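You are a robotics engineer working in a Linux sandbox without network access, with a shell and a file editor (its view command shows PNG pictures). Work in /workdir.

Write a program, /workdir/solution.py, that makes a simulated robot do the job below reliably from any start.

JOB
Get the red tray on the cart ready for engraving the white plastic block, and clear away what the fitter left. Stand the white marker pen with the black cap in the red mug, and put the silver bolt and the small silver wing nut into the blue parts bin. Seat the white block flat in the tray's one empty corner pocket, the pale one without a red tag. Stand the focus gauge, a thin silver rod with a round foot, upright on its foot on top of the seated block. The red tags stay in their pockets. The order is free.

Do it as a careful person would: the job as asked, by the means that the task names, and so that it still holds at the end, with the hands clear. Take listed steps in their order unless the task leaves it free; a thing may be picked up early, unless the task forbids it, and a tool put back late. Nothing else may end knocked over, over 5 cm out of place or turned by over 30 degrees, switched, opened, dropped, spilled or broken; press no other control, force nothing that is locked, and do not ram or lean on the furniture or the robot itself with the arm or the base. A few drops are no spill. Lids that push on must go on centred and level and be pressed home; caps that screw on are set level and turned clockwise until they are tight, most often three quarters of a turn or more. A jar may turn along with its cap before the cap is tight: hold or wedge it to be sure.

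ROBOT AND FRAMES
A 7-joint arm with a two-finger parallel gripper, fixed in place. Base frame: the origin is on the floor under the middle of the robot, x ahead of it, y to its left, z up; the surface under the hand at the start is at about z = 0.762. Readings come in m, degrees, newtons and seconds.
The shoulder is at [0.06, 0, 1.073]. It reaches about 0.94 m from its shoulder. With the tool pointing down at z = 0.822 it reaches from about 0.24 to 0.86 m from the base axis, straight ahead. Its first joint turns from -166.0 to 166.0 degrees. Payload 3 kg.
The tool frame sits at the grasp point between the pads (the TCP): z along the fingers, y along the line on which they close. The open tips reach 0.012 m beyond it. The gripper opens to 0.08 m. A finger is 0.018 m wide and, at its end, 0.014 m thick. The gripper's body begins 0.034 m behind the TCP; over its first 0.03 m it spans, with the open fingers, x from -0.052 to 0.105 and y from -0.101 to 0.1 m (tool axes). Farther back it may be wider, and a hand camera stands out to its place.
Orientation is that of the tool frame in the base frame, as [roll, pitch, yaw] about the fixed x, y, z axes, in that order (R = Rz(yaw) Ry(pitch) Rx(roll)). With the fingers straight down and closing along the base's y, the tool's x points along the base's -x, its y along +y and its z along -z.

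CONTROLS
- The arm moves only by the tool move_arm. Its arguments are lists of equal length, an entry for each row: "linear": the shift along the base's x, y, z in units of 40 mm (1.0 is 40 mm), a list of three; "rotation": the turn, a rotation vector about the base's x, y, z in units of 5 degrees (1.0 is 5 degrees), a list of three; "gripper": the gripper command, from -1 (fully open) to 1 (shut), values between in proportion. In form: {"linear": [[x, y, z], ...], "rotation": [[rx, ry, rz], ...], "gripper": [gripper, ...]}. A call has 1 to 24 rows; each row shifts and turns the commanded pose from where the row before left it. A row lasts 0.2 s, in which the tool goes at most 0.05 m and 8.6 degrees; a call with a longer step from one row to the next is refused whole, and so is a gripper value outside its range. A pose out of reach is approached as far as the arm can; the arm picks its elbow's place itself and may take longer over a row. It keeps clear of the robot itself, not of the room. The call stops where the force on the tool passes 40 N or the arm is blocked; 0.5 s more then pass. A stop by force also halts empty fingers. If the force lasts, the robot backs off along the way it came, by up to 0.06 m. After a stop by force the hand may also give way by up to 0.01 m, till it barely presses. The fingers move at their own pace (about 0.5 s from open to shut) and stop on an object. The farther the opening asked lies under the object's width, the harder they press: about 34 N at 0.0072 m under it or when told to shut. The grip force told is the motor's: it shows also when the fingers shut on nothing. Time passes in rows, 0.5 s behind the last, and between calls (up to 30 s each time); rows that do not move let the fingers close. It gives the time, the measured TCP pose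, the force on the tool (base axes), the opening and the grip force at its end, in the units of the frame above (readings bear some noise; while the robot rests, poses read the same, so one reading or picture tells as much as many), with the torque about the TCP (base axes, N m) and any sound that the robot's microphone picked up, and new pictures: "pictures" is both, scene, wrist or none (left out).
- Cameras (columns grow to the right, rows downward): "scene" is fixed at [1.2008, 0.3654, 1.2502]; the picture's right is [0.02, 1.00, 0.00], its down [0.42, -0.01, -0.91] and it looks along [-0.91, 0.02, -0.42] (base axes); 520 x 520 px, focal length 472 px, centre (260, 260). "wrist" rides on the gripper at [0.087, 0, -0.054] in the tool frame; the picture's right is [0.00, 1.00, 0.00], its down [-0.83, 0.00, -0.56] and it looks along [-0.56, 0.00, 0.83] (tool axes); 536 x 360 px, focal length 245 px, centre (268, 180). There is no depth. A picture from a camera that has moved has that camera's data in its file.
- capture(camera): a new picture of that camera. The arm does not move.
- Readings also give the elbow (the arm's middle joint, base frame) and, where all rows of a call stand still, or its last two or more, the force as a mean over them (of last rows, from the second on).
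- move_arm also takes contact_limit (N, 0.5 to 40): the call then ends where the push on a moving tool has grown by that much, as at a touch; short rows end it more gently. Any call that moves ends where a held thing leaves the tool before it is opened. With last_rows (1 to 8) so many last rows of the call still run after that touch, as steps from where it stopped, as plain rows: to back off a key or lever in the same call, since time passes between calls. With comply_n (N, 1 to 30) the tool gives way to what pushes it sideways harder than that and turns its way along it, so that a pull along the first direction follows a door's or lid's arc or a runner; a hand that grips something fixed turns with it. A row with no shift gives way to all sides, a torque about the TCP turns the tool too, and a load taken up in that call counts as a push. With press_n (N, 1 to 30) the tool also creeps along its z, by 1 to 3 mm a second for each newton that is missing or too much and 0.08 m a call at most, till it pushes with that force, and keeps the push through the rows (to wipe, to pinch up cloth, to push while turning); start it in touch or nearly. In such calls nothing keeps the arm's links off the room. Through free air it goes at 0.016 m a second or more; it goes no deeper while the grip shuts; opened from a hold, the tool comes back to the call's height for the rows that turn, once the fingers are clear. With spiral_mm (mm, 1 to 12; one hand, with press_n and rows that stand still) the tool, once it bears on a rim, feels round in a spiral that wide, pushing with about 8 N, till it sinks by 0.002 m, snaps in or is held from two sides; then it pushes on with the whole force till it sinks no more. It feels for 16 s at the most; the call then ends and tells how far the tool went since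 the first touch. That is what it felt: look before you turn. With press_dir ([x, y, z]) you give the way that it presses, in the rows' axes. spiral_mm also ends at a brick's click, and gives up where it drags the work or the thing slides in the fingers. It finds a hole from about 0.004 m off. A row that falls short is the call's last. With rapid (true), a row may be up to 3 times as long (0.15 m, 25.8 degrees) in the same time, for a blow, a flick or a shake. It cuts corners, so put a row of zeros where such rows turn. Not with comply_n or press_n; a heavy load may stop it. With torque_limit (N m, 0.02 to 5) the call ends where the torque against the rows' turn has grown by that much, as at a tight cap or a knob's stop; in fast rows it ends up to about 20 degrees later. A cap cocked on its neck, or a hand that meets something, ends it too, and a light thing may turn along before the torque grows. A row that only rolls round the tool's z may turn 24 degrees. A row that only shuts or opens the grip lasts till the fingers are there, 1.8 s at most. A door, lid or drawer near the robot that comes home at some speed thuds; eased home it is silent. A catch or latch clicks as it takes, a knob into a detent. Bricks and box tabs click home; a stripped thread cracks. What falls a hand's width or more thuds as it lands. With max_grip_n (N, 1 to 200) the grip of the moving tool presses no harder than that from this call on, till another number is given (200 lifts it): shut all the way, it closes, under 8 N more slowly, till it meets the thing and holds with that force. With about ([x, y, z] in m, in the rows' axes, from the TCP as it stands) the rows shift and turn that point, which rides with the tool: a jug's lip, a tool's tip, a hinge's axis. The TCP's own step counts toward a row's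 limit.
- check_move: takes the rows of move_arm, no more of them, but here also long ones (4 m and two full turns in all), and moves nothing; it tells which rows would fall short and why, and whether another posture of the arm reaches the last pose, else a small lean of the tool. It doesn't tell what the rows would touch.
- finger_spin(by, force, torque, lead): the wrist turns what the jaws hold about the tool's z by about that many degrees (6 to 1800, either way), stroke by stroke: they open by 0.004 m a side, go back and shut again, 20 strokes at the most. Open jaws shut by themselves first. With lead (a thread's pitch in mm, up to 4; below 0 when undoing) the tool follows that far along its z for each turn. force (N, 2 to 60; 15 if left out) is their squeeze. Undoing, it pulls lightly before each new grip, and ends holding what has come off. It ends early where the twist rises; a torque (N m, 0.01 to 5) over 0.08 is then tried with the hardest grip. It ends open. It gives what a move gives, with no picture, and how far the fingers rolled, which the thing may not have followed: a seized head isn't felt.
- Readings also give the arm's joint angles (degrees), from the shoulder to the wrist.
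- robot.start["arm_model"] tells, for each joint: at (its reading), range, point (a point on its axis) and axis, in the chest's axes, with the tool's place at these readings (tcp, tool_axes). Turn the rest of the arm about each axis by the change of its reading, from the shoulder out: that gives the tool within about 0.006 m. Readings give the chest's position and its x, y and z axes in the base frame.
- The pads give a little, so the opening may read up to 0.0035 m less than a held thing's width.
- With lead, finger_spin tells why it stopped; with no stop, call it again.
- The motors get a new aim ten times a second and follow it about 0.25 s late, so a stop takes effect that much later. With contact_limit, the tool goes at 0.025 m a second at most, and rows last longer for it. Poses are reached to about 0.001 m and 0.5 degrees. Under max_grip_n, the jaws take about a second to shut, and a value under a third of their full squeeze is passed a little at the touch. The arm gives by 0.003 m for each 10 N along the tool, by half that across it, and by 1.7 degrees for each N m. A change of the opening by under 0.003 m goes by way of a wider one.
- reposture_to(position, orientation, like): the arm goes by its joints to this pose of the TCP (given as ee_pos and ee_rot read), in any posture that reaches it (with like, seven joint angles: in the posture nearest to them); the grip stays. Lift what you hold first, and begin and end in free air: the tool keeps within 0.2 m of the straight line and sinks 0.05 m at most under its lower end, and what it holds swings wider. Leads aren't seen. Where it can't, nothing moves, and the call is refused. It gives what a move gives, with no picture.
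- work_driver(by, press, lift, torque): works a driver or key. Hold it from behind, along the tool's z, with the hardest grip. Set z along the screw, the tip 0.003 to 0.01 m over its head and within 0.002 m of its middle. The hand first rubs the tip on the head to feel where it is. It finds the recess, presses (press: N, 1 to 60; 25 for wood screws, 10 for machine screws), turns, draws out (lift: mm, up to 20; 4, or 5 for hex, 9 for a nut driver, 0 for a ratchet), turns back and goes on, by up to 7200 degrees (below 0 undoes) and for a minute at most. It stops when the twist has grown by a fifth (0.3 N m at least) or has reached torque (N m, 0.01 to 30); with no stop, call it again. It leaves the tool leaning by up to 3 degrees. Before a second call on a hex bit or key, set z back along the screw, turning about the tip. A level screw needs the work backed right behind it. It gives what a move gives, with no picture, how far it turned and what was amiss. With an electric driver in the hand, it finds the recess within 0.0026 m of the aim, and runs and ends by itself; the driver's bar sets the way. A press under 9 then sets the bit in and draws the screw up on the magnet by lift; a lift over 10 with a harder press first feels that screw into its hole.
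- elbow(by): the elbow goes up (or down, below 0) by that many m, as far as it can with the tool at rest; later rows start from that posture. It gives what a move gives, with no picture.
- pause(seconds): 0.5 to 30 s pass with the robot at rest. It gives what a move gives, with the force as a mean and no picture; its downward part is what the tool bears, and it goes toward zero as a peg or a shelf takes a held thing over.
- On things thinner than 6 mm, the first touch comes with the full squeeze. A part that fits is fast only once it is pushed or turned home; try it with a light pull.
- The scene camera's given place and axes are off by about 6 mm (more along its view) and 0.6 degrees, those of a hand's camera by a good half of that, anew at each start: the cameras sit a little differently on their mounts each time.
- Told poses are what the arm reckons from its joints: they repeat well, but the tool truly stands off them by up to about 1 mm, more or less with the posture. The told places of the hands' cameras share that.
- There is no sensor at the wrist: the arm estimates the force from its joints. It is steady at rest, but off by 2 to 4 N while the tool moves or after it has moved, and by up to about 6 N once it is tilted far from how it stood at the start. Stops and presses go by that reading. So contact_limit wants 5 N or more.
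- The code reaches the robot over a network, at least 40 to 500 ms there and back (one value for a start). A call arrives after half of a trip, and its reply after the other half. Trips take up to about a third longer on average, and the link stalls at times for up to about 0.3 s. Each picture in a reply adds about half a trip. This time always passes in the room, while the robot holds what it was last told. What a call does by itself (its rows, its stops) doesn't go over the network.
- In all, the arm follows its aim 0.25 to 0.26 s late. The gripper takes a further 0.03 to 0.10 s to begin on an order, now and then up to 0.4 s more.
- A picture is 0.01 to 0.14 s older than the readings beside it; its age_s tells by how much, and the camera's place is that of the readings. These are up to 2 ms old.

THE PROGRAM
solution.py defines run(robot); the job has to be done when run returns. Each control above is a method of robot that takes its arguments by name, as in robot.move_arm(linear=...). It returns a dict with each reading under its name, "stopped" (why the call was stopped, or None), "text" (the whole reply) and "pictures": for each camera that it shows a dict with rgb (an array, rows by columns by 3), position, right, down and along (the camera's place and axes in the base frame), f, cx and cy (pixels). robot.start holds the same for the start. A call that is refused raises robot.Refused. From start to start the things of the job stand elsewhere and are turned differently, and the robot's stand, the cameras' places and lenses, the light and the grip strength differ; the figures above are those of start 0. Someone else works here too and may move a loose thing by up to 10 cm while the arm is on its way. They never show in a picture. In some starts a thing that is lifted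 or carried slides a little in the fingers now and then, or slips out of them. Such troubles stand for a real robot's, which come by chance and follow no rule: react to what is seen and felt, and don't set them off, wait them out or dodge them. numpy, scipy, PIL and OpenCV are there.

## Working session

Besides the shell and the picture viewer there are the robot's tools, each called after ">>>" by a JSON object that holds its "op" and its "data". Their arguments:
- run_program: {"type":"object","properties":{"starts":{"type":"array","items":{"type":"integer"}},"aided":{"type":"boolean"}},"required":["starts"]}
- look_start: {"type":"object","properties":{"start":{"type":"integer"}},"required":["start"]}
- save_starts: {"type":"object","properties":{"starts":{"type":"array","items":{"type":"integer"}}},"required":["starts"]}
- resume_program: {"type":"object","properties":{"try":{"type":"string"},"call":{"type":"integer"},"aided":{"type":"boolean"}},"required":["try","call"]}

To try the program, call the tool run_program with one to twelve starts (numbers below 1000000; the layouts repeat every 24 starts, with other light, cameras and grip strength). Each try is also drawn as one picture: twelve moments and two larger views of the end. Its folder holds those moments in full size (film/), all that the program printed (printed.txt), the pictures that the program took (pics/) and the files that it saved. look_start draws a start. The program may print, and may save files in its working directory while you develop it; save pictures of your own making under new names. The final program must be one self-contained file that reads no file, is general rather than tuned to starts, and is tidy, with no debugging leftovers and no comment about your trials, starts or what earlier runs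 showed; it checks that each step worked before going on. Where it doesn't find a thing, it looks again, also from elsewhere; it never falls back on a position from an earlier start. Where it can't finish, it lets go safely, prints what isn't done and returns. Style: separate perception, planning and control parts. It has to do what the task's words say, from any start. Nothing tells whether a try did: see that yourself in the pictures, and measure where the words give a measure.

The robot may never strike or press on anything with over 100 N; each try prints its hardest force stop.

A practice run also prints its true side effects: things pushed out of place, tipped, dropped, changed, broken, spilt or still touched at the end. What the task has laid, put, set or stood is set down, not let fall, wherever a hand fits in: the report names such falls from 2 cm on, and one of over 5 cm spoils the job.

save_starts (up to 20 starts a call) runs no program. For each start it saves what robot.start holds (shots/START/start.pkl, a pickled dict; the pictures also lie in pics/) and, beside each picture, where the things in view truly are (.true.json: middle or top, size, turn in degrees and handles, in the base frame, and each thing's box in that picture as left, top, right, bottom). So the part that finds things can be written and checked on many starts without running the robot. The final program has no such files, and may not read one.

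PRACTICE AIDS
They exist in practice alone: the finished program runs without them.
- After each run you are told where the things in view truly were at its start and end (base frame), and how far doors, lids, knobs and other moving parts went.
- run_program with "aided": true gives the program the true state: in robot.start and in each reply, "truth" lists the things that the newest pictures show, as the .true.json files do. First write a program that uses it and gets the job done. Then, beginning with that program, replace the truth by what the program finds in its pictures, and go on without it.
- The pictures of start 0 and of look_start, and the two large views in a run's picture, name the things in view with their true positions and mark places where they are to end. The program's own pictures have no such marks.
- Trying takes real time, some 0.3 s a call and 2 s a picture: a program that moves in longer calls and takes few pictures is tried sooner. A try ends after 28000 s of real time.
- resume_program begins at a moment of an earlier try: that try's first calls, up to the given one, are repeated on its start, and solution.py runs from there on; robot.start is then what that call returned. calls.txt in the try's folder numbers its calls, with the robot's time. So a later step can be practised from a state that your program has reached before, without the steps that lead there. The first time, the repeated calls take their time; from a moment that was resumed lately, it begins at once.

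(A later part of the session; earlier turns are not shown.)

```bash
cd /workdir/dev; cat src/1a_shapes.py src/1b_view.py
```

```text
# ======================================================================================
# Perception
# ======================================================================================

RED, BLUE, DARK, PALE, PLAIN, METAL, BARE = range(7)


class Shape:
    """What a thing looks like: marks along its edges, and marks of a known colour.

    A mark has a point, a tangent, two faces of which one must be turned to the camera, and two
    half-axes. These span the cross-section of a round part, whose outline shifts with the view.
    """

    def __init__(self, spacing, edge_kind="any"):
        self.spacing, self.edge_kind = spacing, edge_kind
        self.edges, self.spots, self.colours = np.zeros((0, 6, 3)), np.zeros((0, 6, 3)), np.zeros(0, int)

    @property
    def size(self):
        return np.linalg.norm(self.edges[:, 0], axis=1).max()

    def _add(self, parts, colour):
        marks = np.stack(np.broadcast_arrays(*parts), 1)
        if colour is None:
            self.edges = np.vstack([self.edges, marks])
        else:
            self.spots = np.vstack([self.spots, marks[::2]])
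            self.colours = np.append(self.colours, [colour] * len(marks[::2]))
        return self

    def line(self, a, b, colour=None, faces=(NONE, NONE), half_axes=(NONE, NONE)):
        along = np.subtract(b, a)
        points = np.linspace(a, b, 2 * int(np.ceil(np.linalg.norm(along) / self.spacing)) + 1)[1::2]
        return self._add((points, unit(along), *faces, *half_axes), colour)

    def path(self, corners, colour=None):
        for a, b in zip(corners, corners[1:]):
            self.line(a, b, colour)
        return self

    def rod(self, a, b, radius, colour=None, thin=None):
        """Both outlines of a round part, flattened along y if thin is given."""
        half_axes = (radius * unit(np.cross(np.subtract(b, a), Y)), (thin or radius) * Y)
        return self.line(a, b, colour, half_axes=half_axes).line(b, a, colour, half_axes=half_axes)

    def ring(self, centre, axis, radius, colour=None, on="rim"):
        """A circle round an axis, on a part's "side", on its "end", or on the "rim" between them."""
        marks = max(8, int(2 * np.pi * radius / self.spacing))
        out = turn(axis, np.arange(marks) * 360 / marks) @ Y
        faces = (axis if on == "end" else out, out if on == "side" else axis)
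        return self._add((centre + radius * out, np.cross(axis, out), *faces, NONE, NONE), colour)

    def box(self, pose, size):
        for (along, u, v), i, j in product(((X, Y, Z), (Y, Z, X), (Z, X, Y)), (-1, 1), (-1, 1)):
            ends = pose.apply((i * u + j * v + (-along, along)) * size / 2)
            self.line(*ends, faces=(i * pose.R @ u, j * pose.R @ v))
        return self


def trace(marks, R, p):
    """For poses of marks in a camera's frame: their points, their normals in the picture, and weights.

    A weight is zero where the mark is turned away, and small where its line is seen end on.
    """
    points, tangents, face_a, face_b, half_a, half_b = marks.transpose(1, 2, 0).astype(p.dtype)
    eye = -np.einsum("ni,nij->nj", p, R)

    def towards_eye(vectors):
        return eye @ vectors - (points * vectors).sum(0)

    facing = np.maximum(towards_eye(face_a), towards_eye(face_b)) >= 0
    a, b = (towards_eye(np.cross(half, tangents, axis=0))[:, None] for half in (half_a, half_b))
    seen = R @ (points + (a * half_a + b * half_b) / (np.sqrt(a * a + b * b) + 1e-12)) + p[..., None]
    (x, y, z), (dx, dy, dz) = seen.transpose(1, 0, 2), (R @ tangents).transpose(1, 0, 2)
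    normals = (dy * z - dz * y) + 1j * (dz * x - dx * z)
    lengths = abs(normals) + 1e-9
    return seen.transpose(0, 2, 1), normals / lengths, facing * lengths / np.sqrt(x * x + y * y + z * z)


def rectangle(centre, size):
    return centre + np.array([(1, 1, 0), (1, -1, 0), (-1, -1, 0), (-1, 1, 0), (1, 1, 0)]) * size / 2


def tray_shape(pocket=None):
    top = TRAY_SIZE[2] * Z
    shape = Shape(0.012, "red").path(rectangle(top, TRAY_SIZE))
    shape.path(rectangle(top, (0.32, 0.08, 0)), RED).path(rectangle(top, (0.14, 0.22, 0)), RED)
    shape.path(rectangle(NONE, np.add(TRAY_SIZE, 0.04)), PLAIN)
    if pocket is not None:
        shape.spacing = 0.005
        shape.path(rectangle(top + (*pocket, 0), POCKET_SIZE))
    return shape


def plate_shape():
    """The metal plate that is screwed to the cart. It is no part of the job, but things roll against it."""
    top = PLATE_SIZE[2] * Z
    shape = Shape(0.01).box(Pose(top / 2), PLATE_SIZE).path(rectangle(top, (0.17, 0.17, 0)), PALE)
    for screw in rectangle(top, (0.194, 0.194, 0))[1:]:
        shape.ring(screw, Z, 0.0068)
    for hole in top + turn(Z, np.arange(0, 360, 60)) @ (0.075, 0, 0):
        shape.ring(hole, Z, 0.0043)
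    return shape


def bin_shape():
    x, y, z = BIN_SIZE[0] / 2, BIN_SIZE[1] / 2, BIN_SIZE[2]
    shape = Shape(0.012).path([(-x, -y, z), (-x, y, z), (x, y, z), (x, -y, z)])
    for along, height in ((-y, BIN_FRONT_HEIGHT), (-y + 0.008, BIN_FRONT_HEIGHT), (BIN_LEDGE, z)):
        shape.line((-x, along, height), (x, along, height))
    for side in (-1, 1):
        shape.line((side * x, -y, 0), (side * x, -y, z))
        shape.line((side * x, y, 0), (side * x, y, z), faces=(side * X, Y))
        shape.line((side * x, -y, 0), (side * x, y, 0), faces=(side * X, -Z))
        shape.line((-x, side * y, 0), (x, side * y, 0), faces=(side * Y, -Z))
    shape.path([(-0.066, -0.1, 0.11), (-0.066, 0.108, 0.118), (0.066, 0.108, 0.118), (0.066, -0.1, 0.11)], BLUE)
    return shape.path(rectangle(0.02 * Z, (0.124, 0.2, 0)), BLUE)


def mug_shape():
    rim = MUG_HEIGHT * Z
    shape = Shape(0.007).rod(0.1 * rim, rim, MUG_RADIUS).ring(0.003 * Z, -Z, 0.0355)
    shape.ring(rim, Z, MUG_RADIUS).ring(rim, Z, 0.035)
    handle = np.array([(0.040, 0, 0.083), (0.060, 0, 0.083), (0.071, 0, 0.070),
                       (0.071, 0, 0.034), (0.060, 0, 0.021), (0.040, 0, 0.021)])
    for a, b in zip(handle, handle[1:]):
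        shape.rod(a, b, 0.005).line(a, b, RED)
    for height in (0.03, 0.07):
        shape.ring(height * Z, Z, MUG_RADIUS - 0.002, RED, on="side")
    return shape.ring(rim, Z, 0.02, PLAIN)


def block_shape():
    top = BLOCK_SIZE[2] / 2 * Z
    return Shape(0.004).box(LEVEL, BLOCK_SIZE).path(rectangle(top / 2, (0.06, 0.032, 0)), PALE)


def gauge_shape():
    rod, tab = ROD.apply([NONE, ROD_LENGTH * Z]), TAB.apply([-0.009 * Z, 0.009 * Z])
    shape = Shape(0.003, "metal").ring(NONE, -Z, FOOT_RADIUS).ring(FOOT_HEIGHT * Z, Z, FOOT_RADIUS)
    shape.rod(*rod, ROD_RADIUS).box(TAB, TAB_SIZE)
    shape.line(*rod, METAL).line(*tab, METAL).ring(FOOT_HEIGHT / 2 * Z, Z, 0.009, METAL)
    return shape.rod(0.02 * Z, tab[1], 0.014, BARE)


def pen_shape():
    plug, cap, end = -0.062 * X, 0.018 * X, PEN_LENGTH / 2 * X
    shape = Shape(0.004).rod(-end, cap, 0.0083).rod(cap, end, PEN_RADIUS)
    shape.ring(plug, X, 0.0083, on="side").ring(cap, X, PEN_RADIUS, on="side")
    shape.ring(-end, -X, 0.0078).ring(end, X, 0.0075)
    return shape.rod(0.95 * plug, 0.6 * cap, 0.005, PALE).rod(1.4 * cap, 0.95 * end, 0.0055, DARK)


def bolt_shape():
    head, neck, tip = -0.029 * X, -0.0225 * X, 0.029 * X
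    shape = Shape(0.003, "metal").rod(neck, tip, 0.0048).rod(head, neck, 0.009)
    shape.ring(head, -X, 0.0088).ring(neck, X, 0.009).ring(tip, X, 0.0045)
    shape.line(neck, tip, METAL).rod(head, neck, 0.0065, METAL)
    return shape.rod(0.6 * neck, tip, 0.009, BARE).line(1.2 * tip, 1.5 * tip, BARE)


def nut_shape():
    top = 0.009 * Z
    shape = Shape(0.002, "metal").rod(NONE, top, 0.0067).ring(NONE, -Z, 0.0075, on="end").ring(top, Z, 0.0062)
    shape.ring(NONE, -Z, 0.0033, on="end").ring(top, Z, 0.003, on="end").ring(0.8 * top, Z, 0.0048, METAL)
    for side in (-1, 1):
        root, tip = np.array([(side * 0.008, 0, 0.0085), (side * 0.0165, 0, 0.0168)])
        shape.rod(root, tip, 0.0033, thin=0.0019).line(root, tip, METAL).line(tip, root, METAL)
        shape.rod(1.4 * root, tip, 0.0078, BARE, thin=0.006).line(1.3 * tip, 1.7 * tip, BARE)
    return shape


SHAPES = dict(tray=tray_shape(), plate=plate_shape(), bin=bin_shape(), mug=mug_shape(), block=block_shape(),
              gauge=gauge_shape(), pen=pen_shape(), bolt=bolt_shape(), nut=nut_shape())


def ramp(values, low, high):
    return np.clip((values - low) / (high - low), 0, 1)


def blur(image, sigma):
    if np.iscomplexobj(image):
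        return blur(image.real, sigma) + 1j * blur(image.imag, sigma)
    return cv2.GaussianBlur(image, (0, 0), sigma)


def disc(radius):
    return cv2.getStructuringElement(cv2.MORPH_ELLIPSE, (2 * radius + 1,) * 2)


def sample(image, pixels):
    """An image's values between its pixels. Pixels are complex numbers: column + i row."""
    return map_coordinates(image, [pixels.imag, pixels.real], order=1, mode="nearest")


def edge_field(channels):
    """Squared gradients in units of the grain, as complex numbers: so an edge has no sign."""
    smooth = blur(channels, 0.7)
    gradient = cv2.Sobel(smooth, -1, 1, 0) + 1j * cv2.Sobel(smooth, -1, 0, 1)
    field = np.atleast_3d(gradient ** 2).mean(2)
    return field / (7 * np.quantile(abs(field), 0.4) + 30)


class View:
    """One picture, its camera, and the maps that shapes are matched against."""

    def __init__(self, picture, mount=LEVEL, covers=()):
        axes = np.column_stack([picture["right"], picture["down"], picture["along"]])
        self.told = Pose(picture["position"], Rotation.from_matrix(axes).as_matrix())
        self.pose = self.told @ mount
        self.focal, self.centre = picture["f"], picture["cx"] - 0.5 + 1j * (picture["cy"] - 0.5)
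        self.edges, self.colours = self._analyse(np.asarray(picture["rgb"], np.float32))
        self.maps = {}

        # How far each pixel sees: not at all on the rim, nor on the solids that the covers' points outline.
        self.depth = np.pad(np.full(np.subtract(self.colours.shape[:2], 4), 9, np.float32), 2, constant_values=-9)
        for points in covers:
            pixels = self.pixels(self.pose.local(points))
            corners = np.column_stack([pixels.real, pixels.imag]).round().astype(np.int32)
            cv2.fillConvexPoly(self.depth, cv2.convexHull(corners), -9)

    def _analyse(self, rgb):
        """Edge fields of three kinds, and a map for each of the colours."""
        red, green, blue = smooth = blur(rgb, 0.6).transpose(2, 0, 1)
        redness = ramp((red - np.maximum(green, blue)) / (red + 10), 0.30, 0.55)
        blueness = ramp((blue - red) / (blue + 10), 0.15, 0.40)
        light, plain = smooth.max(0), 1 - np.maximum(redness, blueness)
        per_metre = self.focal / (self.pose.p[2] - CART_Z)

        def ground(image, reach):
            return cv2.medianBlur(image.astype(np.uint8), 2 * int(np.clip(reach * per_metre, 4, 50)) + 1)

        # Metal is greyer than a coloured ground, once the tray's thin gaps are wiped out.
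        # It mirrors a grey or blue ground, and shows there by its contrast, in light and in shadow.
        grey = 255 * (smooth.min(0) + 6) / (light + 12)
        grey = cv2.morphologyEx(grey, cv2.MORPH_OPEN, disc(int(np.clip(0.0011 * per_metre, 1, 3))))
        tones = 16 * np.sqrt(rgb)
        contrast = blur(abs(blur(tones, 0.6) - ground(tones, 0.013)).max(2), 1.0) / (1 + 0.9 * blueness)
        contrast *= 1 - np.maximum(redness, ground(255 * redness, 0.013) / 255)
        metal = np.maximum(ramp(grey - ground(grey, 0.022), 12, 45), ramp(contrast, 4, 14))
        mirrored = np.maximum(cv2.erode(ramp(grey, 120, 170), disc(2)), cv2.dilate(blueness, disc(2)))

        edges = dict(any=edge_field(rgb), red=edge_field(rgb[..., 0] - rgb[..., 1:].mean(2)))
        edges["metal"] = edge_field(tones) * (mirrored + 0.02) + edge_field(grey) * (1 - mirrored)
        dark, pale = ramp(light, 120, 60) * plain, ramp(light, 60, 110) * plain
        return edges, (255 * np.dstack([redness, blueness, dark, pale, plain, metal, 1 - metal])).astype(np.uint8)

    def shade(self, points):
        """Puts out of sight what lies behind a surface that is given by close-set points."""
        seen, nearest = self.pose.local(points), np.full_like(self.depth, 9)
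        np.minimum.at(nearest.reshape(-1), self.index(seen), np.maximum(seen[:, 2], 0) + 0.015)
        self.depth = np.minimum(self.depth, cv2.erode(nearest, disc(2)))

    def pixels(self, points):
        """Where points in the camera's frame show in the picture."""
        return (points[..., 0] + 1j * points[..., 1]) * (self.focal / np.maximum(points[..., 2], 0.005)) + self.centre

    def index(self, points):
        """The same as indices into a flattened map; points outside the picture fall on its rim."""
        pixels, (rows, columns) = self.pixels(points), self.depth.shape
        return (np.clip(pixels.imag + 0.5, 0, rows - 1).astype(np.int32) * columns
                + np.clip(pixels.real + 0.5, 0, columns - 1).astype(np.int32))

    def locate(self, points):
        """For points in the camera's frame: their indices, and whether they are in sight."""
        at = self.index(points)
        return at, points[..., 2] < self.depth.take(at)

    def faces(self, points, margin):
        """Which points lie in the field of view, or within a margin of it."""
        x, y, z = self.pose.local(points).T
        half = z * self.centre / self.focal
        return np.maximum(abs(x) - half.real, abs(y) - half.imag) < margin

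    def _ridges(self, kind):
        strength, across = abs(self.edges[kind]), np.exp(0.5j * np.angle(self.edges[kind]))
        grid = np.add.outer(1j * np.arange(strength.shape[0]), np.arange(strength.shape[1]))
        crest = (strength >= sample(strength, grid + across)) & (strength > sample(strength, grid - across))
        return (crest * (self.depth > 0) * self.edges[kind] / (strength + 1)).astype(np.complex64)

    def blurred(self, kind, miss, points):
        """Edge and colour maps that forgive a miss of so many metres at points in the camera's frame."""
        sigma = 2 ** int(np.clip(np.log2(1.4 * miss * self.focal / max(np.median(points[:, 2]), 0.05)), 0, 4))
        if kind not in self.maps:
            self.maps = {kind: self._ridges(kind)}
        if (kind, sigma) not in self.maps:
            near = blur(self.maps[kind], sigma) * sigma * 2.5
            self.maps[kind, sigma] = near / np.maximum(abs(near), 1), blur(self.colours, sigma / 2)
        return self.maps[kind, sigma]

    def find_edges(self, shape, pose, span):
        """Seeks each edge point's edge across itself: gives pixels, normals and which were found."""
        points, normals, weights = (part[0] for part in trace(shape.edges, pose.R[None], pose.p[None]))
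        pixels, steps = self.pixels(points), np.arange(-span - 0.25, span + 0.3, 0.25)
        across = sample(self.edges[shape.edge_kind], pixels[:, None] + steps * normals[:, None])
        across *= normals[:, None].conj() ** 2
        strength = np.where(across.real > 0.6 * abs(across), across.real, 0)
        middle = strength[:, 1:-1]
        peaks = (middle >= strength[:, :-2]) & (middle > strength[:, 2:]) & (middle > 1)
        best = (peaks * middle ** 0.25 * np.exp(-(steps[1:-1] / span) ** 2)).argmax(1) + 1
        around = np.clip(best[:, None] + np.arange(-3, 4), 0, len(steps) - 1)
        crest = np.take_along_axis(strength, around, 1)
        crest = crest - crest.min(1, keepdims=True) + 1e-9
        shift = (steps[around] * crest).sum(1) / crest.sum(1)
        return pixels + shift * normals, normals, (weights > 0.2) & self.locate(points)[1] & peaks.any(1)


def soft_mean(values, weights):
    """A geometric mean along the last axis: it is high only if all the values that count are."""
    return np.exp(np.average(np.log(values + 0.02), -1, weights + 1e-9)) - 0.02


def groups(labels):
    """A matrix that sums up the values that have the same label."""
    return (labels[:, None] == np.unique(labels)).astype(np.float32)


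def rate(shape, views, R, p, miss, every=1):
    """For many poses of a shape: how well what is in sight of it matches, and the share in sight.

    The edges of each direction and each of the colours have to match. A miss of so many metres is
    forgiven. Near views count for more than far ones.
    """
    by_direction, by_colour = groups(abs(shape.edges[::every, 1]).argmax(1)), groups(shape.colours)
    matched, edges_seen = np.zeros((2, len(p), by_direction.shape[1]))
    coloured, spots_seen = np.zeros((2, len(p), by_colour.shape[1]))
    share = np.zeros(len(p))
    for view in views:
        rows = np.flatnonzero(view.faces(p, shape.size))
        if not len(rows):
            continue
        R_seen, p_seen = (view.pose.R.T @ R[rows]).astype(np.float32), view.pose.local(p[rows]).astype(np.float32)
        nearness = np.minimum(0.09 / (p_seen ** 2).sum(1), 2)[:, None]
        edges, colours = view.blurred(shape.edge_kind, miss, p_seen)

        points, normals, weights = trace(shape.edges[::every], R_seen, p_seen)
        at, in_sight = view.locate(points)
        seen = weights * in_sight
        share[rows] = np.maximum(share[rows], seen.sum(1) / (weights.sum(1) + 1e-9))
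        seen *= nearness
        matched[rows] += (np.maximum((edges.take(at) * normals.conj() ** 2).real, 0) * seen) @ by_direction
        edges_seen[rows] += seen @ by_direction

        points, _, weights = trace(shape.spots, R_seen, p_seen)
        at, in_sight = view.locate(points)
        seen = weights * in_sight * nearness
        coloured[rows] += (colours.take(at * colours.shape[2] + shape.colours) * seen) @ by_colour / 255
        spots_seen[rows] += seen @ by_colour
    colour = ((coloured + 0.05) / (spots_seen + 0.1)).prod(1) ** (1 / min(by_colour.shape[1], 1.5))
    return soft_mean(matched / (edges_seen + 0.1), edges_seen) * (0.15 + 0.85 * colour), share


def merit(match, share):
    return match * (0.3 + 0.7 * share)


def nudge(values):
    return Pose(values[:3], Rotation.from_rotvec(values[3:6], degrees=True).as_matrix())


def fit(shape, views, seen_from, spread, spans):
    """The values, of about the given spread, for which seen_from(view, values) lays a shape on its edges."""
    x, probes = np.zeros(len(spread)), np.vstack([np.zeros(len(spread)), 0.01 * np.eye(len(spread))])
    for span in np.repeat(spans, 2):
        misses = []
        for view in views:
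            poses = [seen_from(view, values) for values in (x + probes) * spread]
            edges, normals, found = view.find_edges(shape, poses[0], span)
            points = trace(shape.edges, np.array([pose.R for pose in poses]), np.array([pose.p for pose in poses]))[0]
            misses.append(((view.pixels(points) - edges) * normals.conj()).real[:, found] / (0.4 * span))
        misses = np.hstack(misses)
        slopes, step = (misses[1:] - misses[0]) / 0.01, np.zeros(len(x))
        for _ in range(4):
            weighted = slopes / (1 + (misses[0] + step @ slopes) ** 2)
            step = -np.linalg.solve(weighted @ slopes.T + np.eye(len(x)), weighted @ misses[0] + x)
        x += step
    return x * spread


def refine(shape, views, pose, frame, spread, spans=(2.5, 1.5)):
    """The pose, shifted along and turned about the axes of a frame till it fits the views."""
    def moved(values):
        return frame @ nudge(values) @ frame.inverse() @ pose
    return moved(fit(shape, views, lambda view, values: view.pose.inverse() @ moved(values), np.array(spread), spans))


def narrow_down(shape, views, place, grid, steps):
    """The best few poses: rates place(values) on a grid, then on ever finer ones round the best."""
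    def merits_of(values, miss, every):
        return np.concatenate([merit(*rate(shape, views, *place(part), miss, every))
                               for part in np.array_split(values, len(values) // (400 * every) + 1)])

    steps = np.array(steps, float)
    merits = merits_of(grid, 0.5 * steps[0], every=3)
    apart, moves = 1.6 * steps, np.array(list(product((-1, 0, 1), repeat=len(steps))))
    for keep in (60, 25, 10, 4):
        best = []
        for i in np.argsort(-merits)[:30 * keep]:
            if len(best) < keep and not (abs(grid[best] - grid[i]) < apart).all(1).any():
                best.append(i)
        if keep == 4:
            return [Pose(p, R) for R, p in zip(*place(grid[best]))]
        steps = steps / 2
        grid = (grid[best, None] + moves * steps).reshape(-1, len(steps))
        merits = merits_of(grid, 0.6 * steps[0], every=1)


@dataclass
class Sighting:
    pose: Pose
    match: float
    share: float

    @property
    def score(self):
        return merit(self.match, self.share)


def sighting(name, views, pose):
    """How well a pose holds up in each of the views: a true thing shows in all that can see it."""
    matches, shares = np.hstack([rate(SHAPES[name], [view], pose.R[None], pose.p[None], SEARCH_STEPS[name][0] / 8)
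                                 for view in views])
    weights = (shares / [view.pose.distance(pose) for view in views]) ** 2
    return Sighting(pose, soft_mean(matches, weights), np.sort(shares)[-2:].mean())


SEARCH_STEPS = dict(tray=(0.03, 7.5), plate=(0.016, 7.5), bin=(0.02, 10), mug=(0.014, 30), block=(0.009, 15),
                    gauge=(0.006, 15), pen=(0.009, 9), bolt=(0.006, 12), nut=(0.005, 20))
HALF_TURN_ALIKE = ("tray", "plate", "block", "nut")
MAIN_COLOURS = dict(block=PALE, pen=PALE, gauge=METAL, bolt=METAL, nut=METAL)

# How far a fit may shift and turn a thing: on its floor, propped up on something, and between the pads.
SLIDING = (0.003, 0.003, 1e-5, 1e-3, 1e-3, 5)
PROPPED = (0.003, 0.003, 0.003, 5, 5, 5)
PIVOTING = (0.0015, 0.0005, 0.002, 0.3, 2, 0.3)
WIDE_SPANS = (4, 2.5, 1.5)


def hinted(name, views, points):
    """Which of the points show enough of a thing's main colour to be worth a closer search."""
    if name not in MAIN_COLOURS:
        return np.ones(len(points), bool)
    hints, looks = np.zeros((2, len(points)))
    for view in views:
        seen = view.pose.local(points)
        at, in_sight = view.locate(seen)
        colours = view.blurred(SHAPES[name].edge_kind, SEARCH_STEPS[name][0], seen)[1]
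        hints += colours[..., MAIN_COLOURS[name]].take(at) * in_sight / 255
        looks += in_sight
    return hints > 0.12 * looks


def search(name, views, centre, radius, floor, rest):
    """The best few sightings of a thing in one way of resting, within a radius. floor(points) gives heights."""
    shape, (step, turn_step) = SHAPES[name], SEARCH_STEPS[name]

    def place(values):
        R = turn(Z, values[:, 2])
        return R @ rest.R, np.column_stack([values[:, :2], floor(values)]) + R @ rest.p

    ticks = np.arange(-radius, radius + step / 2, step)
    places = np.array([(x, y, 0) for x in ticks for y in ticks if np.hypot(x, y) <= radius]) + centre * (1, 1, 0)
    places = places[hinted(name, views, places + np.outer(floor(places) + rest.p[2], Z))]
    if not views or not len(places):
        return []
    yaws = np.arange(0, 180 if name in HALF_TURN_ALIKE and abs(rest.R[2, 2]) > 0.99 else 360, turn_step)
    grid = (places[:, None] + np.outer(yaws, Z)).reshape(-1, 3)
    return [sighting(name, views, refine(shape, views, pose, Pose(pose.p), SLIDING))
            for pose in narrow_down(shape, views, place, grid, (step, step, turn_step))]


def find_in_hand(name, view, tool, in_tool):
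    """Where a held thing is now, in the tool frame: it may have slid out a little, and pivoted between the pads."""
    def place(values):
        R = turn(Y, values[:, 1])
        return tool.R @ R @ in_tool.R, tool.apply(R @ in_tool.p + np.outer(values[:, 0], Z))

    def slide_and_pivot(found):
        moved = tool.inverse() @ found.pose @ in_tool.inverse()
        return np.array([moved.p[2], np.degrees(np.arcsin(moved.R[0, 2]))])

    def likelihood(found):
        return found.score / (1 + np.sum((slide_and_pivot(found) / (0.02, 25)) ** 2))

    shape, grid = SHAPES[name], np.array(list(product(np.arange(-0.004, 0.013, 0.002), range(-36, 37, 3))))
    found = [sighting(name, [view], refine(shape, [view], pose, tool, PIVOTING, WIDE_SPANS))
             for pose in [tool @ in_tool] + narrow_down(shape, [view], place, grid, (0.002, 3))]
    change = slide_and_pivot(max(found, key=likelihood))
    slide, pivot = change * (abs(change) > (0.002, 2.5))
    return Pose(slide * Z, turn(Y, pivot)) @ in_tool


def calibrate(views, tray, pocket):
    """How the wrist camera truly sits on its mount, and the tray's pose, from several views of the tray."""
    def seen_from(view, values):
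        return (view.told @ nudge(values[:6])).inverse() @ tray @ nudge(values[6:])

    spread = np.array([0.004] * 3 + [0.5] * 3 + [0.01, 0.01, 1e-4, 0.01, 0.01, 2])
    values = fit(tray_shape(pocket), views, seen_from, spread, (9, 5, 2.5, 1.5))
    return nudge(values[:6]), tray @ nudge(values[6:])
```

```bash
cd /workdir/dev; cat src/1c_scene.py src/3_control.py
```

```text
BODIES = {name: surface(SOLIDS[name], 0.007) for name in HOMES}
WALLS = dict(bin=surface(SOLIDS["bin"][:-1], 0.003), mug=surface(SOLIDS["mug"], 0.003))


class Scene:
    """What is known of the things on the cart, and what pictures say about them."""

    # The scores from which a sighting in close views is believed; the surest things come first.
    SURE = dict(tray=0.45, bin=0.30, mug=0.22, plate=0.28, block=0.56, pen=0.43, gauge=0.26, bolt=0.28, nut=0.26)

    def __init__(self):
        self.things = {}
        self.leads = {}
        self.corner = None

    def pose_of(self, name):
        if name not in self.things:
            raise Trouble(f"the {name} was not found")
        return self.things[name]

    def body(self, name):
        """Points on the surface of a thing."""
        return self.pose_of(name).apply(BODIES[name])

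    @property
    def pocket(self):
        return self.pose_of("tray") @ Pose((*self.corner, TRAY_SIZE[2] - POCKET_SIZE[2]))

    def note(self, name, pose):
        """Takes down where a thing is. What is at home in it has moved along with it."""
        for other in [other for other, home in HOMES.items() if home == name and self.is_home(other)]:
            self.things[other] = pose @ self.things[name].inverse() @ self.things[other]
        self.things[name] = pose

    def doubt(self, name):
        """Asks for a new look at a thing before the work goes on."""
        if name in self.things:
            self.leads[name] = [self.things[name].p]

    def over(self, name, size, points):
        """Which points lie over or under the outline of a box-like thing."""
        if name not in self.things:
            return np.zeros(points.shape[:-1], bool)
        thing = self.things[name]
        offsets = (points[..., :2] - thing.p[:2]) @ thing.R[:2, :2]
        return (abs(offsets) < np.divide(size[:2], 2)).all(-1)

    def floor(self, points, name, margin=0.0):
        """The heights on which a thing would rest at these places, with tray and plate wider by a margin."""
        heights = np.full(len(points), CART_Z)
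        if name in HOMES:
            for slab, size in (("tray", TRAY_SIZE), ("plate", PLATE_SIZE)):
                heights[self.over(slab, np.add(size, 2 * margin), points)] += size[2]
            heights[self.over("bin", BIN_SIZE, points)] += BIN_FLOOR
            if name == "block":
                heights[np.linalg.norm(points[:, :2] - self.pocket.p[:2], axis=1) < 0.004] = self.pocket.p[2]
            elif "block" in self.things:
                heights[self.over("block", BLOCK_SIZE, points)] = self.things["block"].p[2] + BLOCK_SIZE[2] / 2
        return heights

    def gaps(self, points, ignore=()):
        """How far each point is from the known things, up to 0.1."""
        gaps = np.full(len(points), 0.1)
        for name, thing in self.things.items():
            if name in SOLIDS and name not in ignore:
                near = np.linalg.norm(points - thing.p, axis=1) < SHAPES[name].size + 0.1
                if near.any():
                    local = thing.local(points[near])
                    gaps[near] = np.min([gaps[near]] + [solid.distance(local) for solid in SOLIDS[name]], 0)
        return gaps

    def hidden(self, target, sights, name):
        """From 0 to 1, how much other things are in the way of looking at a point from these directions."""
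        rays = target + sights[:, None] * np.arange(0.035, 0.25, 0.006)[:, None]
        return ramp(self.gaps(rays.reshape(-1, 3), (name,)).reshape(len(sights), -1).min(1), 0.025, 0.003)

    def shade(self, views, name):
        """Puts out of sight what the bin and the mug hide, for seeking a thing."""
        for view, tall in product(views, {"bin", "mug"} & self.things.keys() - {name}):
            view.shade(self.things[tall].apply(WALLS[tall]))

    def is_home(self, name, pose=None):
        """Whether a thing, at its known pose or at the given one, is where the job wants it."""
        pose, home = pose or self.things.get(name), self.things.get(HOMES[name])
        if pose is None or home is None:
            return False
        if name == "pen":
            return np.hypot(*(pose.p - home.p)[:2]) < MUG_BORE and abs(pose.R[2, 0]) > 0.75
        if name == "block":
            corners = self.pocket.local(pose.apply(rectangle(-BLOCK_SIZE[2] / 2 * Z, BLOCK_SIZE)))
            return (abs(corners) < (POCKET_SIZE[0] / 2 + 0.0005, POCKET_SIZE[1] / 2 + 0.0005, 0.002)).all()
        if name == "gauge":
            return (self.is_home("block") and pose.R[2, 2] > 0.97
                    and self.over("block", np.subtract(BLOCK_SIZE, FOOT_RADIUS), pose.p))
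        return self.over("bin", np.subtract(BIN_SIZE, 0.006), pose.p)

    def _taken(self, name, pose):
        """Whether something else is there: a known thing, or the stock of nuts in the bin's back half."""
        if name not in HOMES:
            return False
        if self.over("bin", BIN_SIZE, pose.p) and self.things["bin"].local(pose.p)[1] > 0.005:
            return True
        middle = pose.apply(SHAPES[name].edges[:, 0]).mean(0)
        return self.gaps(middle[None], (name, "bin"))[0] < 0.002

    def sightings(self, name, views, centre, radius, any_rest=False):
        """Where a thing may be near a centre, the likeliest first."""
        def floor(points):
            return self.floor(points, name)

        usual, *unusual = RESTS[name]
        self.shade(views, name)
        found = search(name, views, centre, radius, floor, usual)
        if any_rest:
            for rest in unusual:
                found += [Sighting(one.pose, 0.9 * one.match, one.share)
                          for one in search(name, views, centre, radius, floor, rest)]
        mug = self.things.get("mug")
        if any_rest and name == "pen" and mug and np.hypot(*(mug.p - centre)[:2]) < radius:
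            for rest in PEN_IN_MUG:
                found += search(name, views, mug.p, 0.02, lambda points: floor(points) + MUG_FLOOR, rest)
        return sorted((one for one in found if not self._taken(name, one.pose)), key=lambda one: -one.score)

    def belief(self, name, found):
        """1 or more for a sighting to be believed. It takes less where the thing is expected."""
        in_bin = HOMES.get(name) == "bin" and self.is_home(name) and self.is_home(name, found.pose)
        expected = name in self.things and self.things[name].distance(found.pose) < (0.07 if in_bin else 0.04)
        return found.score / self.SURE[name] / (0.65 if expected else 1)

    def settled(self, name, views, found):
        """The sightings, and better ones where a thing is propped up on an edge or on another thing."""
        for one in found[:3]:
            pose = refine(SHAPES[name], views, one.pose, Pose(one.pose.p), PROPPED, WIDE_SPANS)
            propped = sighting(name, views, pose)
            found = found + [Sighting(propped.pose, 0.85 * propped.match, propped.share)]
        return found

    def best_sighting(self, name, views, centre, radius):
        """The sighting in close views that is most to be believed, if there is any."""
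        found = self.sightings(name, views, centre, radius, any_rest=True)
        if name in HOMES:
            found = self.settled(name, views, found)
        return max(found, key=lambda one: self.belief(name, one), default=None)

    def note_tray(self, views, tray):
        """Fixes the tray's pose and its empty corner pocket. Gives the camera's true seat on its mount."""
        def paleness(corner):
            points = tray.apply(np.vstack([rectangle((*corner, 0.004), np.multiply(POCKET_SIZE, scale))
                                           for scale in (0.3, 0.6)]))
            pale = [0.0]
            for view in views:
                at, in_sight = view.locate(view.pose.local(points))
                pale.extend(view.colours[..., PALE].take(at[in_sight]) / 255)
            return np.mean(pale)

        corner = None
        for _ in range(2):
            mount, tray = calibrate(views, tray, corner)
            for view in views:
                view.pose = view.told @ mount
            corner = max(product(*np.outer(CORNER_POCKET, (1, -1))), key=paleness)
        if paleness(corner) < 0.6:
            raise Trouble("the tray shows no empty corner pocket")
        self.things["tray"], self.corner = tray, corner
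        return mount

    def seems_moved(self, name, view):
        """Whether a picture speaks against the known pose of a thing."""
        pose = self.things[name]
        here = sighting(name, [view], refine(SHAPES[name], [view], pose, Pose(pose.p), SLIDING))
        sight = unit(view.pose.p - pose.p)
        if here.share < 0.25 or self.hidden(pose.p, sight[None], name)[0] > 0.5:
            return False
        tolerance = max(0.004, 0.02 * view.pose.distance(pose))
        return here.match < min(here.share, 0.6) * self.SURE[name] or here.pose.distance(pose) > tolerance


# ======================================================================================
# Control
# ======================================================================================


class Setback(Trouble):
    """Something went amiss that another attempt may get over."""


class Slipped(Exception):
    """The thing in the hand has slipped out."""


class Arm:
    """Moves the tool and the fingers, and keeps the newest readings."""

    SHIFT_UNIT, TURN_UNIT, MAX_ROWS = 0.04, 5.0, 24
    FAST, CARRY, GENTLE, SLOW, CREEP = 0.04, 0.03, 0.02, 0.01, 0.004
    TURN_STEP = 7.5
    TOUCH, PUSH = 6.0, 15.0
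    EMPTY = 0.003

    def __init__(self, robot):
        self.robot = robot
        self.command = -1.0
        self.load = None
        self._read(robot.start)

    def _read(self, reply):
        self.pose = Pose(reply["ee_pos"], Rotation.from_euler("xyz", reply["ee_rot"], degrees=True).as_matrix())
        self.joints = np.array(reply["joint angles"])
        self.opening = reply["opening"]
        if self.load and self.opening < self.EMPTY:
            name, self.load = self.load.name, None
            raise Slipped(f"the {name} slipped out of the fingers")
        return reply

    def _ask(self, control, **arguments):
        try:
            return getattr(self.robot, control)(**arguments)
        except self.robot.Refused as refusal:
            raise Setback(f"the robot refused {control}: {refusal}") from None

    def _act(self, control, **arguments):
        return self._read(self._ask(control, **arguments))

    def _rows(self, poses):
        steps = list(zip([self.pose] + poses, poses))
        return dict(
            linear=[((b.p - a.p) / self.SHIFT_UNIT).tolist() for a, b in steps],
            rotation=[(Rotation.from_matrix(b.R @ a.R.T).as_rotvec(degrees=True) / self.TURN_UNIT).tolist()
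                      for a, b in steps],
            gripper=[self.command] * len(steps))

    def _paced(self, path, step):
        """One pose a row along the path, easing in and out."""
        path = [self.pose] + path
        marks = np.cumsum([0] + [max(a.distance(b) / step, a.angle(b) / self.TURN_STEP, 1e-6)
                                 for a, b in zip(path, path[1:])])
        strides = np.array([0.5] + [1.0] * int(marks[-1]) + [0.5])
        poses = []
        for at in np.interp(np.cumsum(strides) / strides.sum() * marks[-1], marks, range(len(path))):
            i = min(int(at), len(path) - 2)
            a, b = path[i:i + 2]
            twist = Rotation.from_matrix(b.R @ a.R.T).as_rotvec() * (at - i)
            poses.append(Pose(a.p + (b.p - a.p) * (at - i), Rotation.from_rotvec(twist).as_matrix() @ a.R))
        return poses

    def can_follow(self, path):
        return "would fall short" not in self._ask("check_move", **self._rows(path))

    def follow(self, path, step=FAST, feel=None):
        """Goes along the poses. It stops where it feels a given force, and tells whether it did."""
        poses = self._paced(path, min(step, self.CARRY) if self.load else step)
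        limit = dict(contact_limit=feel) if feel else {}
        for first in range(0, len(poses), self.MAX_ROWS):
            part = poses[first:first + self.MAX_ROWS]
            reply = self._act("move_arm", **self._rows(part), **limit)
            if reply["stopped"] and feel:
                return True
            if reply["stopped"] or self.pose.distance(part[-1]) > 0.008 or self.pose.angle(part[-1]) > 4:
                raise Setback(f"the arm did not get there ({reply['stopped'] or 'out of reach'})")
        return False

    def reposture(self, pose, joints):
        """Goes by the joints, where no straight way leads to the pose."""
        self._act("reposture_to", position=pose.p.tolist(), like=joints.tolist(),
                  orientation=Rotation.from_matrix(pose.R).as_euler("xyz", degrees=True).tolist())

    def raise_elbow(self):
        """The elbow drifts sideways as the arm travels; the plans reckon with it up."""
        if abs(self.joints[2]) > 15:
            self._act("elbow", by=0.2)

    def set_opening(self, opening):
        self.load = None
        self.command = float(np.clip(1 - 2 * opening / MAX_OPENING, -1, 1))
        self._act("move_arm", **self._rows([self.pose]))

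    def picture(self, camera):
        """A picture, taken once the arm has come to rest."""
        self._act("pause", seconds=0.5)
        return self._ask("capture", camera=camera)["pictures"][camera]


class Pilot:
    """Takes the tool from pose to pose along planned routes."""

    def __init__(self, arm, planner):
        self.arm, self.planner = arm, planner

    def reaches(self, first, *others):
        """Whether the robot agrees that it can go over to a pose, and on to the others."""
        arm = self.arm
        return arm.can_follow(self.planner.swing(arm.pose, first, arm.joints[6]) + list(others))

    def reachable(self, option):
        return self.reaches(option.tool.raised(0.14), option.lookout, option.above, option.tool)

    def rise(self, height):
        """Straight up, till the tool is at least so high over the cart."""
        missing = CART_Z + height - self.arm.pose.p[2]
        if missing > 0.005:
            self.arm.follow([self.arm.pose.raised(missing)])

    def travel(self, goal):
        arm = self.arm
        path = self.planner.route(arm.pose, goal, arm.joints[6], arm.opening, arm.load)
        if arm.can_follow(path):
            arm.follow(path)
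        else:
            height = max(pose.p[2] for pose in path) + 0.06
            self.rise(height - CART_Z)
            above = goal.raised(height - goal.p[2])
            arm.reposture(above, np.degrees(self.planner.kinematics.solve([above])[0][0]))
            arm.follow([goal])
        arm.raise_elbow()
```

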